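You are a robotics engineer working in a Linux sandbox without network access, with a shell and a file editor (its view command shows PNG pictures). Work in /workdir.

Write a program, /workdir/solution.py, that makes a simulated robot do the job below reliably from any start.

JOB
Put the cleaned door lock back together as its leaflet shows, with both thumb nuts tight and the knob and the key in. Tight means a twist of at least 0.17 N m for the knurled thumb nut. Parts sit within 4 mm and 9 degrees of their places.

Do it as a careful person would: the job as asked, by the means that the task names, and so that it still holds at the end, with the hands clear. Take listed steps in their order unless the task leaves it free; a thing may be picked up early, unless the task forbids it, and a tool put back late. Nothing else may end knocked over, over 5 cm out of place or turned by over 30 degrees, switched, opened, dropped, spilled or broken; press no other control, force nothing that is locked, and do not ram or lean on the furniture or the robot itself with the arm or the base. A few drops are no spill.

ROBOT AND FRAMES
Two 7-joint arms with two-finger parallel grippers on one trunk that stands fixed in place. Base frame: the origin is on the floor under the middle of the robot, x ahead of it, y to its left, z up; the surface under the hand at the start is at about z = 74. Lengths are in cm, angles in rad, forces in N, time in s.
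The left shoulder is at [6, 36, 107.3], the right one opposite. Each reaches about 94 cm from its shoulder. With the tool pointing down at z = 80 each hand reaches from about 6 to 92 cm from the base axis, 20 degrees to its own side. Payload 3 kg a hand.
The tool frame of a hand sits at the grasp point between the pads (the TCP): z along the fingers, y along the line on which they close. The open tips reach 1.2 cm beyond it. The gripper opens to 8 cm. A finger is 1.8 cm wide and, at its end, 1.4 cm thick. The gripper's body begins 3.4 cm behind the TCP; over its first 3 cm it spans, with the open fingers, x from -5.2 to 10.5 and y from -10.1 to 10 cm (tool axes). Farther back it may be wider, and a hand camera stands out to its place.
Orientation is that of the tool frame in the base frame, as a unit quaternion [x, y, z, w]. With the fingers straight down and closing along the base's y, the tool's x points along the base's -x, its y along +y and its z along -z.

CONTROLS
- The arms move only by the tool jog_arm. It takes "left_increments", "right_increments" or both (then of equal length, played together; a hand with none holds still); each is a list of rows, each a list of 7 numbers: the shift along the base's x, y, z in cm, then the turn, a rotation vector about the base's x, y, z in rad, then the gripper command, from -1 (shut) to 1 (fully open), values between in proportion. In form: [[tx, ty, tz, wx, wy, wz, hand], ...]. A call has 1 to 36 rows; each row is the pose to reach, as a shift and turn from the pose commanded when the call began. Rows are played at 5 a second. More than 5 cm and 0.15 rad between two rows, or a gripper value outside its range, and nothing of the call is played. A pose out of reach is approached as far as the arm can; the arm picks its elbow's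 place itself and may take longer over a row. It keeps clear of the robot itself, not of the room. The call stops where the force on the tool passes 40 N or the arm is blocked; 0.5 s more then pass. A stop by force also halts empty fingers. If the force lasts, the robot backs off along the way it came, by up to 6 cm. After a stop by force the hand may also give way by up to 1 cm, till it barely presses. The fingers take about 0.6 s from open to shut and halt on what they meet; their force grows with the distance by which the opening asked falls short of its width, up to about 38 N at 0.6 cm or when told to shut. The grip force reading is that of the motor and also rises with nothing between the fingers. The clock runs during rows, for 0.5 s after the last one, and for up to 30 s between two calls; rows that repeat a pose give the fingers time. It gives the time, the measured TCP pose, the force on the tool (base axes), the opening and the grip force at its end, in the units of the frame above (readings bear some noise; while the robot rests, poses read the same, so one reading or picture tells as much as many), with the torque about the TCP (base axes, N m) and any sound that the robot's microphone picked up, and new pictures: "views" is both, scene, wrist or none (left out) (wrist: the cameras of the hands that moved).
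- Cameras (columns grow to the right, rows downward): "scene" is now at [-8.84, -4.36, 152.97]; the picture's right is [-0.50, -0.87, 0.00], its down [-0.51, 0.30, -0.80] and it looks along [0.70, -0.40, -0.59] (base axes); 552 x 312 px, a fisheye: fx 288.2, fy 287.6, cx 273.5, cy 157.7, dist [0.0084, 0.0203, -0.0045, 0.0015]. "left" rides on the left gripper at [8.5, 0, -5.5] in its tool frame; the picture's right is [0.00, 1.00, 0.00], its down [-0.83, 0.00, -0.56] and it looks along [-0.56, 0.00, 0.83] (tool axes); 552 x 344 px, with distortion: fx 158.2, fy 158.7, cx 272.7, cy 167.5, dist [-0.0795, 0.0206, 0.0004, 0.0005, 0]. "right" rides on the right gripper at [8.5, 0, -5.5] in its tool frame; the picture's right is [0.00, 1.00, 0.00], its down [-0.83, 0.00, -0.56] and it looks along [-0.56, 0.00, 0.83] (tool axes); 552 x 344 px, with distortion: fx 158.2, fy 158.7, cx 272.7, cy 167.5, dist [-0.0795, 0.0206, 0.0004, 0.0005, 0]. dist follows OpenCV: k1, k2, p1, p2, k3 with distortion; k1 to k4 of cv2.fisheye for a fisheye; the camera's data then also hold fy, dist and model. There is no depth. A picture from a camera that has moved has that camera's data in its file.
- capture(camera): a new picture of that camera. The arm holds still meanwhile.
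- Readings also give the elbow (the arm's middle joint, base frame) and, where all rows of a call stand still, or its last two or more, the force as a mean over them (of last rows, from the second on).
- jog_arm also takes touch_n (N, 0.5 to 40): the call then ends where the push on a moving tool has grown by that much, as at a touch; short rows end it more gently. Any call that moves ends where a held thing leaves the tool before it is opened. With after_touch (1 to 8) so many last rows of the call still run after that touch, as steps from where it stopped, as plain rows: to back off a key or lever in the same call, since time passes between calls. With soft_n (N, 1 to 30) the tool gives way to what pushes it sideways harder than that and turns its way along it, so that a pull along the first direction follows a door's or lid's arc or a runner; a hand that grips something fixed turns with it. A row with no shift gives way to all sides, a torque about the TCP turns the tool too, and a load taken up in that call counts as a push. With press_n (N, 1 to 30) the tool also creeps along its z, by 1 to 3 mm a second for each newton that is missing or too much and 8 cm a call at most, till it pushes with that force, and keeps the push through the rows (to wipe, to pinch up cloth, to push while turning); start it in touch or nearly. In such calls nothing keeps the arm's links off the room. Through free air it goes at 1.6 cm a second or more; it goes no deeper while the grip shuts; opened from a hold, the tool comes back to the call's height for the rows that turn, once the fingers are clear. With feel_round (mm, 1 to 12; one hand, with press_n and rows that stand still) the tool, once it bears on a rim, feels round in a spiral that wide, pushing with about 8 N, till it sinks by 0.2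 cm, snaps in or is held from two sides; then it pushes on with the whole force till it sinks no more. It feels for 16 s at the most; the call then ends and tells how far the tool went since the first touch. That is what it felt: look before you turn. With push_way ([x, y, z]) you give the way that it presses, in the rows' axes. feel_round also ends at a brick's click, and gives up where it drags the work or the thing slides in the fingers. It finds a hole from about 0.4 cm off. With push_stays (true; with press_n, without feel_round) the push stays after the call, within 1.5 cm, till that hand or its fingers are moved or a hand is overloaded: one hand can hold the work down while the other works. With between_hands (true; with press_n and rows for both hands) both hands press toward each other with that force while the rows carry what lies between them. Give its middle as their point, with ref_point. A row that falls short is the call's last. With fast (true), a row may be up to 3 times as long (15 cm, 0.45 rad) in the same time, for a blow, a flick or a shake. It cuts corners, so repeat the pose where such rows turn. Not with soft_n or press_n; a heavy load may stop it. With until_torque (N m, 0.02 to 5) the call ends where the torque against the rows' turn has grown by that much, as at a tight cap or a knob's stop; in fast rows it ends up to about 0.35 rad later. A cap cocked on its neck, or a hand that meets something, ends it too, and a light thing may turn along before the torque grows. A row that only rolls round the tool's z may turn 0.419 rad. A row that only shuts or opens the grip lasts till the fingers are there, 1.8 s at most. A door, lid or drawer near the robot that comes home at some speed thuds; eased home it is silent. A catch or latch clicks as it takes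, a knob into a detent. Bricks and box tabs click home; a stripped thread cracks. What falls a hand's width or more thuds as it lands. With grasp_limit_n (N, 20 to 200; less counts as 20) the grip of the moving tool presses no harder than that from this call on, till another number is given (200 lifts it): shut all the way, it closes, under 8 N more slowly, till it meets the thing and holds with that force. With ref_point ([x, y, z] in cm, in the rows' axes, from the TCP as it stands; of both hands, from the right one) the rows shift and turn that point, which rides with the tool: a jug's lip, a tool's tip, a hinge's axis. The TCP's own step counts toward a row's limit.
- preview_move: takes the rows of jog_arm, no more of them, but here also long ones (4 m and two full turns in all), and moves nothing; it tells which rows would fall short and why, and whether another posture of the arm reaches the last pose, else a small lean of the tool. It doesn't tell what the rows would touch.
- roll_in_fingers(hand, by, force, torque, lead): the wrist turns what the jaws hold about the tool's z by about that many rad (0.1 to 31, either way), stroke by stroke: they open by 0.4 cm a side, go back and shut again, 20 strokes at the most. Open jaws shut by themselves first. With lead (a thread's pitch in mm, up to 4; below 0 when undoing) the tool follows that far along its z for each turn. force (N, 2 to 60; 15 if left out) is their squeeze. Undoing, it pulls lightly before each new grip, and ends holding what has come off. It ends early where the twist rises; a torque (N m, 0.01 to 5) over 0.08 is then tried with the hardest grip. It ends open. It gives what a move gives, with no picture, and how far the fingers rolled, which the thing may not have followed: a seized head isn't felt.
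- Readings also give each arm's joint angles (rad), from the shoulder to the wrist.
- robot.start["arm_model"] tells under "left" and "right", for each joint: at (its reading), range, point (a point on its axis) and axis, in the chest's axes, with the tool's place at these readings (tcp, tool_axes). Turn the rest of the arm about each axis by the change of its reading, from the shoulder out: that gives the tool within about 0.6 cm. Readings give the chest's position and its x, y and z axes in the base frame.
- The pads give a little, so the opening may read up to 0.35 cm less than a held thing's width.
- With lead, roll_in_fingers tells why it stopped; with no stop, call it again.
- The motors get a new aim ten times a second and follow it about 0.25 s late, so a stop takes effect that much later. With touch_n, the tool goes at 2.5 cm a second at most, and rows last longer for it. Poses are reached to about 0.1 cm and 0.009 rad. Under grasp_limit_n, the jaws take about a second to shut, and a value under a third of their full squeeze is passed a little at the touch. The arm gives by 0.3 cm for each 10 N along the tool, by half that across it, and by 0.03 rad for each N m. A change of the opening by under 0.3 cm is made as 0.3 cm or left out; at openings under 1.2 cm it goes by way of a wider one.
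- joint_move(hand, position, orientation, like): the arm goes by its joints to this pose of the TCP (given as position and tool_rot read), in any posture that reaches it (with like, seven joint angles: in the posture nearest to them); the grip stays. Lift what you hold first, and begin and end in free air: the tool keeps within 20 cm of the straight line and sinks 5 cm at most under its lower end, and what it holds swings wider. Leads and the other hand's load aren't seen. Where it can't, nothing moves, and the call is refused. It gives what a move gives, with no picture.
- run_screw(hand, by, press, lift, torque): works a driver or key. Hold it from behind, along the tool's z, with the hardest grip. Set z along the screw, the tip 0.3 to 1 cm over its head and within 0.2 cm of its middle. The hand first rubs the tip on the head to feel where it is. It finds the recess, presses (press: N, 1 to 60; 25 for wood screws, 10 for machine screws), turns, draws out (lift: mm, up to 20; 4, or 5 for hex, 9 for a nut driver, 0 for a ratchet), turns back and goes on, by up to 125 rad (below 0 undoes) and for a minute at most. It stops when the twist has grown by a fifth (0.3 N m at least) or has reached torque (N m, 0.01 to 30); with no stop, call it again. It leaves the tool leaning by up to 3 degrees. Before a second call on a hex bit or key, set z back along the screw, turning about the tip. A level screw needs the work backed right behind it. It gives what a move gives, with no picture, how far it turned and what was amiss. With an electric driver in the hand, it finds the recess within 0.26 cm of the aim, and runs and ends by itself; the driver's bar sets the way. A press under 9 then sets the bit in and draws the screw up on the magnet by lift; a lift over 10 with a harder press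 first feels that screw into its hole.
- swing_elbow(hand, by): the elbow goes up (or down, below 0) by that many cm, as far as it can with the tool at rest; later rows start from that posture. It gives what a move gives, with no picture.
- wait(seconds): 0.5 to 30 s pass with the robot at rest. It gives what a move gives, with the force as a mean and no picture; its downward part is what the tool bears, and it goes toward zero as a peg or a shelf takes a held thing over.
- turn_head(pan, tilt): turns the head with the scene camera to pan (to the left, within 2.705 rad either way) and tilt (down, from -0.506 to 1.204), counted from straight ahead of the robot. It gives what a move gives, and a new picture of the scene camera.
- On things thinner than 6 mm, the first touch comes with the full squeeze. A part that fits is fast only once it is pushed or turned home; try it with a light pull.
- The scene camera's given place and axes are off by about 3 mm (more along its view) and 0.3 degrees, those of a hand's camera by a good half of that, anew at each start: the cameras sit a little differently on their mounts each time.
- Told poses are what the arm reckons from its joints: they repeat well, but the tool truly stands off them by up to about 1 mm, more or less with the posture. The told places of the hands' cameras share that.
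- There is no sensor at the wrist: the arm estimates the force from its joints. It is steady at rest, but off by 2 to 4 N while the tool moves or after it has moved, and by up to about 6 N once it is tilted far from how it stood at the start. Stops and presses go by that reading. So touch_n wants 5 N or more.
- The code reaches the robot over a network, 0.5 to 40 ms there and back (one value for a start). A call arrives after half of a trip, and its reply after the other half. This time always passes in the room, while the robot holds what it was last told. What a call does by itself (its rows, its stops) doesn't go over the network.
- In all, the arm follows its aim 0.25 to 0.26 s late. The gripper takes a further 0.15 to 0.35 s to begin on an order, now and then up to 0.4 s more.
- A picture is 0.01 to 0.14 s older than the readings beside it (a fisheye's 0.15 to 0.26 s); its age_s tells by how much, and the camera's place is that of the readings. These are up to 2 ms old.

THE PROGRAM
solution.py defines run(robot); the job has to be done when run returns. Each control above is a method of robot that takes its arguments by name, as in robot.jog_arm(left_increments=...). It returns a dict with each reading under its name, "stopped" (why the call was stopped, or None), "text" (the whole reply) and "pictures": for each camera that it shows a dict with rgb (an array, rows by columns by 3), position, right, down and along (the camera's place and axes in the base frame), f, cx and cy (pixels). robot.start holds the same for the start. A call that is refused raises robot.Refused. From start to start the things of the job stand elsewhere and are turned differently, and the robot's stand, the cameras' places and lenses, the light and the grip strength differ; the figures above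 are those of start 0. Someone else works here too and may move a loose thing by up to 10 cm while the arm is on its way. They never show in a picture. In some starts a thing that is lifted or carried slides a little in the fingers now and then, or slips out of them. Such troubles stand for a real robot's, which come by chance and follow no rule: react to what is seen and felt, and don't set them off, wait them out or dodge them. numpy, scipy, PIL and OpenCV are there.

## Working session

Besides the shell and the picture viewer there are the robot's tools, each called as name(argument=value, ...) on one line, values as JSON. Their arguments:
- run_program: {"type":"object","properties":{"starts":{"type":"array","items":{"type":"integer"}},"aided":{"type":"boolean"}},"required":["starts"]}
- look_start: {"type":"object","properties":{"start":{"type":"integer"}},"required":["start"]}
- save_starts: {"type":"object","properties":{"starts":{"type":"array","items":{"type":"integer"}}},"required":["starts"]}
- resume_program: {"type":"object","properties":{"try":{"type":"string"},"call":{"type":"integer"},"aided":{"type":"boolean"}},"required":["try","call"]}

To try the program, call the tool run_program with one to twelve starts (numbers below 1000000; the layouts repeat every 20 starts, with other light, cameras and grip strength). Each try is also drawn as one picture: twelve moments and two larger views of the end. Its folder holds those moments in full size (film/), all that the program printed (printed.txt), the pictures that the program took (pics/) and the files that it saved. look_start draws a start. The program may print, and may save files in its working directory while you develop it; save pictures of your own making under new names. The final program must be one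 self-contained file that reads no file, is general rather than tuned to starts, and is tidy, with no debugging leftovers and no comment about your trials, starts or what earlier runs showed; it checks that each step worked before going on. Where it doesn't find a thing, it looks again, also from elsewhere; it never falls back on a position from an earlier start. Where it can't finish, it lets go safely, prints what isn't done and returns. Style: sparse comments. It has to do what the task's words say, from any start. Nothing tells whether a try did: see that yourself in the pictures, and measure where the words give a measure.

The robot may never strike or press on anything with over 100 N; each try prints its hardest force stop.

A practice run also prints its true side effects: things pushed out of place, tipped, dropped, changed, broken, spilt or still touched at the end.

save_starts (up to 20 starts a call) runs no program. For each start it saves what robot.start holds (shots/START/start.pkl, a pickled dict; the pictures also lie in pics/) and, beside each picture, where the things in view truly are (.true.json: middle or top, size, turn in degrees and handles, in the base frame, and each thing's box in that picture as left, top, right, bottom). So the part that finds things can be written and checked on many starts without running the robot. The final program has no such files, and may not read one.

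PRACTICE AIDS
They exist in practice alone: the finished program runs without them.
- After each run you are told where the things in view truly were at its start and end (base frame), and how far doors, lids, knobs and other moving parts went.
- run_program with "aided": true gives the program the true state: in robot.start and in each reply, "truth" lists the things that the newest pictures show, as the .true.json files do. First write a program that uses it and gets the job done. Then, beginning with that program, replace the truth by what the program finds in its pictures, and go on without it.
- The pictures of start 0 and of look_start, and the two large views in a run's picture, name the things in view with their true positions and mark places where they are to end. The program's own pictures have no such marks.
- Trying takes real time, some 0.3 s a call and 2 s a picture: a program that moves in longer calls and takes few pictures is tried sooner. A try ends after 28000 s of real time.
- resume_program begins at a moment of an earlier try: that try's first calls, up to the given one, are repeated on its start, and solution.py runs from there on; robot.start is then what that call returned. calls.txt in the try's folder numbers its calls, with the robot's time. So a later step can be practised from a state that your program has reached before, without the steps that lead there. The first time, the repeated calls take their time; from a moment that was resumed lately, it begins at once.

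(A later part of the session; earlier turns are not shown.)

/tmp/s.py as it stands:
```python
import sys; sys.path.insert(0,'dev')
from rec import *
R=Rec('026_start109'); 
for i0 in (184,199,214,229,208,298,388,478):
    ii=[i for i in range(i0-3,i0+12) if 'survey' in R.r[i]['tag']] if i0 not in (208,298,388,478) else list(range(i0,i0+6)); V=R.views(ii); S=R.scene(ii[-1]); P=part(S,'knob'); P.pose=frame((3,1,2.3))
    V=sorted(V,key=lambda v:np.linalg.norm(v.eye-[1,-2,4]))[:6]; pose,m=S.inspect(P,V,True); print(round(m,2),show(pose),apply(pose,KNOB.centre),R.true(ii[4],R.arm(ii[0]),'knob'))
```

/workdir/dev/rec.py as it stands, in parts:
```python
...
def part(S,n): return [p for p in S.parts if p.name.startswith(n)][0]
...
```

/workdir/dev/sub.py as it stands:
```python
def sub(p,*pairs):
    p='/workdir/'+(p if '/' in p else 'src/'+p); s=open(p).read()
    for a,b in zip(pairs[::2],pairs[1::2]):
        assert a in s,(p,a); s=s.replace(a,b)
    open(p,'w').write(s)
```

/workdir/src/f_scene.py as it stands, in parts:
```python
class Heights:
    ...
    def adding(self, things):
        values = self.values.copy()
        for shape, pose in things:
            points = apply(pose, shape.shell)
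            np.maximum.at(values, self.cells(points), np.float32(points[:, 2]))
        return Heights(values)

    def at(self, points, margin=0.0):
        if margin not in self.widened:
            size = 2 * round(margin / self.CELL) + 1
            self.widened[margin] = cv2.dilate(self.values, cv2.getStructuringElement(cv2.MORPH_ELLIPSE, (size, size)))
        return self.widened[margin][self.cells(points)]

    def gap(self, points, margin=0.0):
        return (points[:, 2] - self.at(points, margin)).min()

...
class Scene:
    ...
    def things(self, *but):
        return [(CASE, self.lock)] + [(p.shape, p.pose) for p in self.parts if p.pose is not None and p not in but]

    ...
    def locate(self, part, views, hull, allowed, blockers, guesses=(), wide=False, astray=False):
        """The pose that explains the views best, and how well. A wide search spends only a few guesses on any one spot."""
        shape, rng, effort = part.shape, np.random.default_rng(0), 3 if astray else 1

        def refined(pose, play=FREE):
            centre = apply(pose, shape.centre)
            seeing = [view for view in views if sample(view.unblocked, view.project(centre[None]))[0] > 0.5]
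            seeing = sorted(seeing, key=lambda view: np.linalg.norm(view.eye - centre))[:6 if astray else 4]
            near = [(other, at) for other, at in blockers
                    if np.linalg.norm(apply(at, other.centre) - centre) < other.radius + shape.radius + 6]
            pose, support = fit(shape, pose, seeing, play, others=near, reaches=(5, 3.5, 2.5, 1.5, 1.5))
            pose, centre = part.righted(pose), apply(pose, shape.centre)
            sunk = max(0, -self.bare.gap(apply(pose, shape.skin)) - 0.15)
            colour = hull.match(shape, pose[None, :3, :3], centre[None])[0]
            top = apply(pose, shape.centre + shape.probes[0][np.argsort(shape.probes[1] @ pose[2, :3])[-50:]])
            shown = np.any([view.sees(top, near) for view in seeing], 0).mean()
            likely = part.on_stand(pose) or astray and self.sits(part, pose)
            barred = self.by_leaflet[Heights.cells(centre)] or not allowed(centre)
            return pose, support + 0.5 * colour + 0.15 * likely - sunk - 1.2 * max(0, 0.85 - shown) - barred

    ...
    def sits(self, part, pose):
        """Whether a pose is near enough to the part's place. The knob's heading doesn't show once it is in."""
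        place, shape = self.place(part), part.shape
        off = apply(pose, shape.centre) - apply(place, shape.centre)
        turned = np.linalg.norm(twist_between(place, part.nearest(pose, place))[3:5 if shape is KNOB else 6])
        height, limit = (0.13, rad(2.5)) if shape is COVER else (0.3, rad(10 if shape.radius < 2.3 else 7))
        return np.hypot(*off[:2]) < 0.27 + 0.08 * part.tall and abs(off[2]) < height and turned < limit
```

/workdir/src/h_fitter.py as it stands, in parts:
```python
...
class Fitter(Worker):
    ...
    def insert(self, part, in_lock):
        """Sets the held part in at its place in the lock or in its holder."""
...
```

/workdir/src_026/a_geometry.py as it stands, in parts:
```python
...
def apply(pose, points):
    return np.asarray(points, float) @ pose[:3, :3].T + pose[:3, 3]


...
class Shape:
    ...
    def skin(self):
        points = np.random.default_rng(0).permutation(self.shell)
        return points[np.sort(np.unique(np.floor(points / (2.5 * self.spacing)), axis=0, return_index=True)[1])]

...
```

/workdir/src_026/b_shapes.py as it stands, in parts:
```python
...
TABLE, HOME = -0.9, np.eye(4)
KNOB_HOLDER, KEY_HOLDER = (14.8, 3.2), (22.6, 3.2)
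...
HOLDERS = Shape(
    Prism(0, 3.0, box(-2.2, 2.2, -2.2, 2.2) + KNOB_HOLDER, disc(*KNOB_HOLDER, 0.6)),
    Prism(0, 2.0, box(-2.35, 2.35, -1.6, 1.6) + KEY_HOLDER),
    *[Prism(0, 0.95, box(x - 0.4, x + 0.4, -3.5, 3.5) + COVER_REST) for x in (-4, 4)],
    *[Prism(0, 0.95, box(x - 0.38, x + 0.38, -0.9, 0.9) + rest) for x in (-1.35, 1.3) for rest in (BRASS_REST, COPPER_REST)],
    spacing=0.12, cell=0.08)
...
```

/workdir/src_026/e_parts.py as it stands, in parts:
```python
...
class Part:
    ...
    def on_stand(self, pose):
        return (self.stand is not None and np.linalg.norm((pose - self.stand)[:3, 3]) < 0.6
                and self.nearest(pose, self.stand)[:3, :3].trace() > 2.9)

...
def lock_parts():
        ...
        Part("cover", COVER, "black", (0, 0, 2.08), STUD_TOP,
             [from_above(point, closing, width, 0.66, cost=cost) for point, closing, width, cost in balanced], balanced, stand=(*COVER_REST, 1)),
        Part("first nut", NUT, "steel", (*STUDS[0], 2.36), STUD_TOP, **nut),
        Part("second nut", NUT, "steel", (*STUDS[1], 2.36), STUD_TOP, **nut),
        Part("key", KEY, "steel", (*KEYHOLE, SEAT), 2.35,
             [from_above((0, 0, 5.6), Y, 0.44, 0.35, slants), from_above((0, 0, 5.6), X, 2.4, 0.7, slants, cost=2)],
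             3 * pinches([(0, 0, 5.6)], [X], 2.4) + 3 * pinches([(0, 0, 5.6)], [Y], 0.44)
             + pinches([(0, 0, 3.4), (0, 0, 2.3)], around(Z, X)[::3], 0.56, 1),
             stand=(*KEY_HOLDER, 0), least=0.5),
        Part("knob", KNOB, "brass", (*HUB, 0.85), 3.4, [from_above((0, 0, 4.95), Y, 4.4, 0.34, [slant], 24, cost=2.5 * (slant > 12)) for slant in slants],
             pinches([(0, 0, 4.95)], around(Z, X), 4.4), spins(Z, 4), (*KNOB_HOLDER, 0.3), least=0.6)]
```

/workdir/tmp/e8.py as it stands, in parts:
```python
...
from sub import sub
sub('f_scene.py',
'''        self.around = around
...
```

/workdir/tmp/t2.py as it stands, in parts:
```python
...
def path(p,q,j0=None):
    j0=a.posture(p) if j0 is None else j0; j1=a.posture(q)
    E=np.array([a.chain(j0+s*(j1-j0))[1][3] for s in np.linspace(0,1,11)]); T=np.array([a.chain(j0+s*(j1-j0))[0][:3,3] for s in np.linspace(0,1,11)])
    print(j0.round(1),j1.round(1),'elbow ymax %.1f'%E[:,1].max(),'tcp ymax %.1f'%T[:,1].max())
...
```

```bash
cd /workdir && python - <<'E'
import sys; sys.path.insert(0,'dev')
from sub import sub
sub('f_scene.py','''            size = 2 * round(margin / self.CELL) + 1
            self.widened[margin] = cv2.dilate(self.values, cv2.getStructuringElement(cv2.MORPH_ELLIPSE, (size, size)))
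''','''            disk = cv2.getStructuringElement(cv2.MORPH_ELLIPSE, (2 * round(abs(margin) / self.CELL) + 1,) * 2)
            self.widened[margin] = (cv2.dilate if margin > 0 else cv2.erode)(self.values, disk)
''','''3 if astray else 1

''','''3 if astray else 1
        solid = self.bare.adding([(HOLDERS, HOME), *self.things(*[p for p in self.parts if p.tall or not p.fitted])])

''','''            sunk = max(0, -self.bare.gap(apply(pose, shape.skin)) - 0.15)
''','''            skin, likely = apply(pose, shape.skin), part.on_stand(pose) or astray and self.sits(part, pose)
            sunk = max(0, -self.bare.gap(skin) - 0.15) + 3 * np.mean(skin[:, 2] < solid.at(skin, -0.3) - 0.4) * (not likely)
''','''            likely = part.on_stand(pose) or astray and self.sits(part, pose)
            barred''','''            barred''')
sub('e_parts.py','stand=(*KEY_HOLDER, 0), least=0.5)','stand=(*KEY_HOLDER, 0), least=0.68)')
E
python /tmp/s.py | cut -c1-80; for k in 0 1; do OMP_NUM_THREADS=1 timeout 480 python dev/t_ins.py 024,025,026 drop 'latch|foll|spring|lever|nut|cover|bolt' $k 2 > tmp/o$k.txt 2>&1 & done; wait; sort tmp/o0.txt tmp/o1.txt | cut -c1-100
```

```text
0.56 [ 1.134 -6.007  0.683] yaw 170.4 tilt 42.9 [ 1.252 -3.809  3.054] [(array([
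0.52 [ 1.101 -3.297  8.595] yaw 93.0 tilt 172.8 [ 1.299 -2.941  5.386] [(array([
0.65 [ 0.801 -1.523  8.605] yaw -49.4 tilt 172.0 [ 1.038 -1.905  5.401] [(array(
0.33 [2.718 2.782 0.755] yaw 24.5 tilt 0.0 [2.718 2.782 3.99 ] [(array([ 1.02 , 
0.42 [ 0.953 -2.797  8.585] yaw 126.9 tilt 174.3 [ 1.263 -2.725  5.366] [(array(
0.25 [2.752 2.7   0.79 ] yaw 3.4 tilt 0.0 [2.752 2.7   4.025] [(array([ 1.02 , -
0.17 [ 6.35  -3.097  7.769] yaw -171.6 tilt 95.2 [ 4.53  -0.438  7.473] [(array(
0.19 [ 6.446 -3.109  7.72 ] yaw -149.7 tilt 93.5 [ 4.568 -0.483  7.52 ] [(array(
024/64 brass  v36 d4 z1.6 t28 old 0.38/1.4 0.36/1.4 0.92/0.2 NEW 1.00/0.2 t28 4s
024/64 brass  v42 d3 z0.2 t0 old 0.68/3.4 0.58/2.2 0.73/0.1 NEW 0.72/3.4 t28 5s <<<
024/64 brass  v48 d0 z0.2 t0 old 1.22/0.1 NEW 1.22/0.1 t0 5s
024/64 spring v98 d0 z0.6 t0 old 0.77/0.1 NEW 0.77/0.1 t0 4s
024/66 cover v90 d0 z1.7 t0 old 1.18/0.2 NEW 1.18/0.2 t0 6s
024/66 latch v51 d0 z0.8 t0 old 1.02/0.1 NEW 1.02/0.1 t0 6s
024/67 first  v112 d4 z0.6 t0 old 0.02/0.1 0.28/1.0 0.96/0.2 NEW 1.03/0.1 t0 4s
024/67 first  v118 d0 z0.6 t0 old 0.97/0.2 NEW 0.99/0.2 t0 4s
024/67 first  v123 d0 z0.6 t0 old 0.98/0.1 NEW 0.98/0.1 t0 4s
024/73 spring v93 d0 z0.6 t0 old 0.83/0.1 NEW 0.83/0.1 t1 4s
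024/73 spring v98 d0 z0.6 t0 old 0.76/0.1 NEW 0.76/0.1 t2 4s
024/76 spring v131 d0 z0.7 t0 old 0.74/0.2 NEW 0.73/0.2 t0 4s
024/76 spring v138 d0 z0.7 t0 old 0.79/0.2 NEW 0.79/0.1 t0 4s
024/76 spring v145 d0 z0.7 t0 old 0.74/0.2 NEW 0.74/0.2 t0 4s
024/76 spring v152 d0 z0.7 t0 old 0.75/0.2 NEW 0.75/0.2 t0 4s
024/76 spring v159 d0 z0.7 t0 old 0.71/0.1 NEW 0.71/0.1 t0 4s
025/82 follow v68 d2 z2.8 t38 old 0.10/2.4 0.16/2.3 0.76/0.2 NEW 0.68/0.3 t95 4s
025/82 follow v75 d0 z2.8 t35 old 0.42/0.1 0.38/0.2 0.78/0.1 NEW 0.80/0.1 t39 4s
025/82 follow v83 d1 z0.7 t0 old 0.93/0.2 NEW 0.93/0.2 t0 4s
025/88 follow v61 d3 z0.8 t0 old 1.07/0.1 NEW 1.07/0.1 t0 4s
025/88 follow v66 d0 z0.8 t0 old 1.08/0.1 NEW 1.08/0.1 t0 4s
025/95 second v109 d2 z0.6 t0 old 0.97/0.1 NEW 0.97/0.1 t0 4s
026/100 latch v53 d2 z1.6 t8 old 1.02/0.1 NEW 1.11/0.1 t8 7s
026/102 dead b v28 d1 z1.8 t90 old 0.29/1.8 0.29/0.8 0.87/0.1 NEW 0.91/0.1 t90 6s
026/102 dead b v36 d0 z0.9 t0 old 1.12/0.1 NEW 1.12/0.1 t0 6s
026/102 dead b v49 d0 z0.9 t0 old 1.10/0.1 NEW 1.10/0.1 t0 6s
026/102 spring v110 d1 z0.7 t9 old 0.76/0.1 NEW 0.76/0.1 t0 4s
026/105 dead b v21 d0 z1.0 t2 old 1.01/0.2 NEW 1.01/0.2 t3 5s
026/105 dead b v26 d0 z0.8 t0 old 1.02/0.1 NEW 1.02/0.1 t0 5s
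026/105 spring v115 d0 z1.0 t81 old 0.56/1.5 NEW 0.63/3.0 t0 4s <<<
026/105 spring v122 d1 z1.0 t81 old 0.50/1.5 0.23/4.1 0.46/0.5 NEW 0.51/1.4 t0 4s <<<
026/105 spring v131 d0 z1.0 t81 old 0.39/0.2 0.32/0.6 0.55/0.3 NEW 0.54/0.2 t0 4s
026/105 spring v140 d0 z1.0 t81 old 0.42/0.3 0.36/0.2 0.44/0.4 NEW 0.57/0.3 t0 4s
026/105 spring v98 d2 z1.0 t81 old 0.46/4.3 0.42/4.4 0.61/0.3 NEW 0.59/0.3 t0 4s
026/108 cover v86 d0 z2.8 t0 old 0.17/1.0 0.15/2.8 0.88/0.1 NEW 0.93/0.1 t0 7s
026/108 second v119 d0 z3.6 t0 old 0.10/3.8 0.21/3.5 0.98/0.1 NEW 1.01/0.1 t0 4s
026/109 cover v114 d0 z3.5 t5 old 0.22/3.2 0.10/3.2 0.75/0.1 NEW 0.45/2.4 t0 6s <<<
026/109 follow v63 d0 z2.0 t0 old 0.27/1.4 0.29/1.2 0.77/0.1 NEW 0.85/0.2 t0 4s
026/109 follow v71 d0 z0.8 t0 old 0.91/0.2 NEW 0.91/0.2 t0 4s
026/109 follow v76 d2 z0.8 t0 old 0.89/0.1 NEW 0.89/0.1 t0 4s
026/109 follow v81 d0 z0.8 t0 old 0.92/0.1 NEW 0.91/0.1 t0 4s
026/109 spring v96 d1 z0.6 t63 old 0.67/0.1 NEW 0.67/0.1 t0 3s
026/83 cover v101 d4 z2.1 t19 old 0.38/1.8 0.31/1.6 0.82/0.1 NEW 0.80/0.1 t19 6s
026/83 cover v116 d1 z2.1 t19 old 0.72/0.1 0.54/1.1 0.79/0.1 NEW 0.77/0.0 t18 8s
026/83 latch v51 d0 z2.5 t32 old 0.23/1.7 0.28/0.9 0.97/0.1 NEW 1.01/0.1 t32 7s
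026/96 copper v50 d0 z1.3 t0 old 0.60/0.1 0.17/2.0 1.12/0.1 NEW 1.19/0.1 t0 5s
026/97 first  v109 d0 z3.6 t0 old 0.20/3.7 0.08/4.2 0.89/0.2 NEW 0.90/0.2 t0 4s
026/97 follow v69 d0 z1.2 t0 old 0.47/0.3 0.41/0.1 0.94/0.1 NEW 0.94/0.1 t0 5s
026/98 brass  v42 d0 z1.0 t0 old 0.71/0.1 0.70/0.1 1.19/0.1 NEW 1.27/0.1 t0 5s
```

```bash
cd /workdir && ls && wc -l src/*.py
```

```text
dev
pics
runs
shots
solution.py
src
src_015
src_024
src_025
src_026
start0
tmp
   291 src/a_geometry.py
    61 src/b_shapes.py
   209 src/c_vision.py
    68 src/c_w_search.py
   195 src/d_arm.py
   145 src/e_parts.py
   252 src/f_scene.py
   189 src/f_t_planner.py
   167 src/g_worker.py
   397 src/h_fitter.py
  1974 total
```

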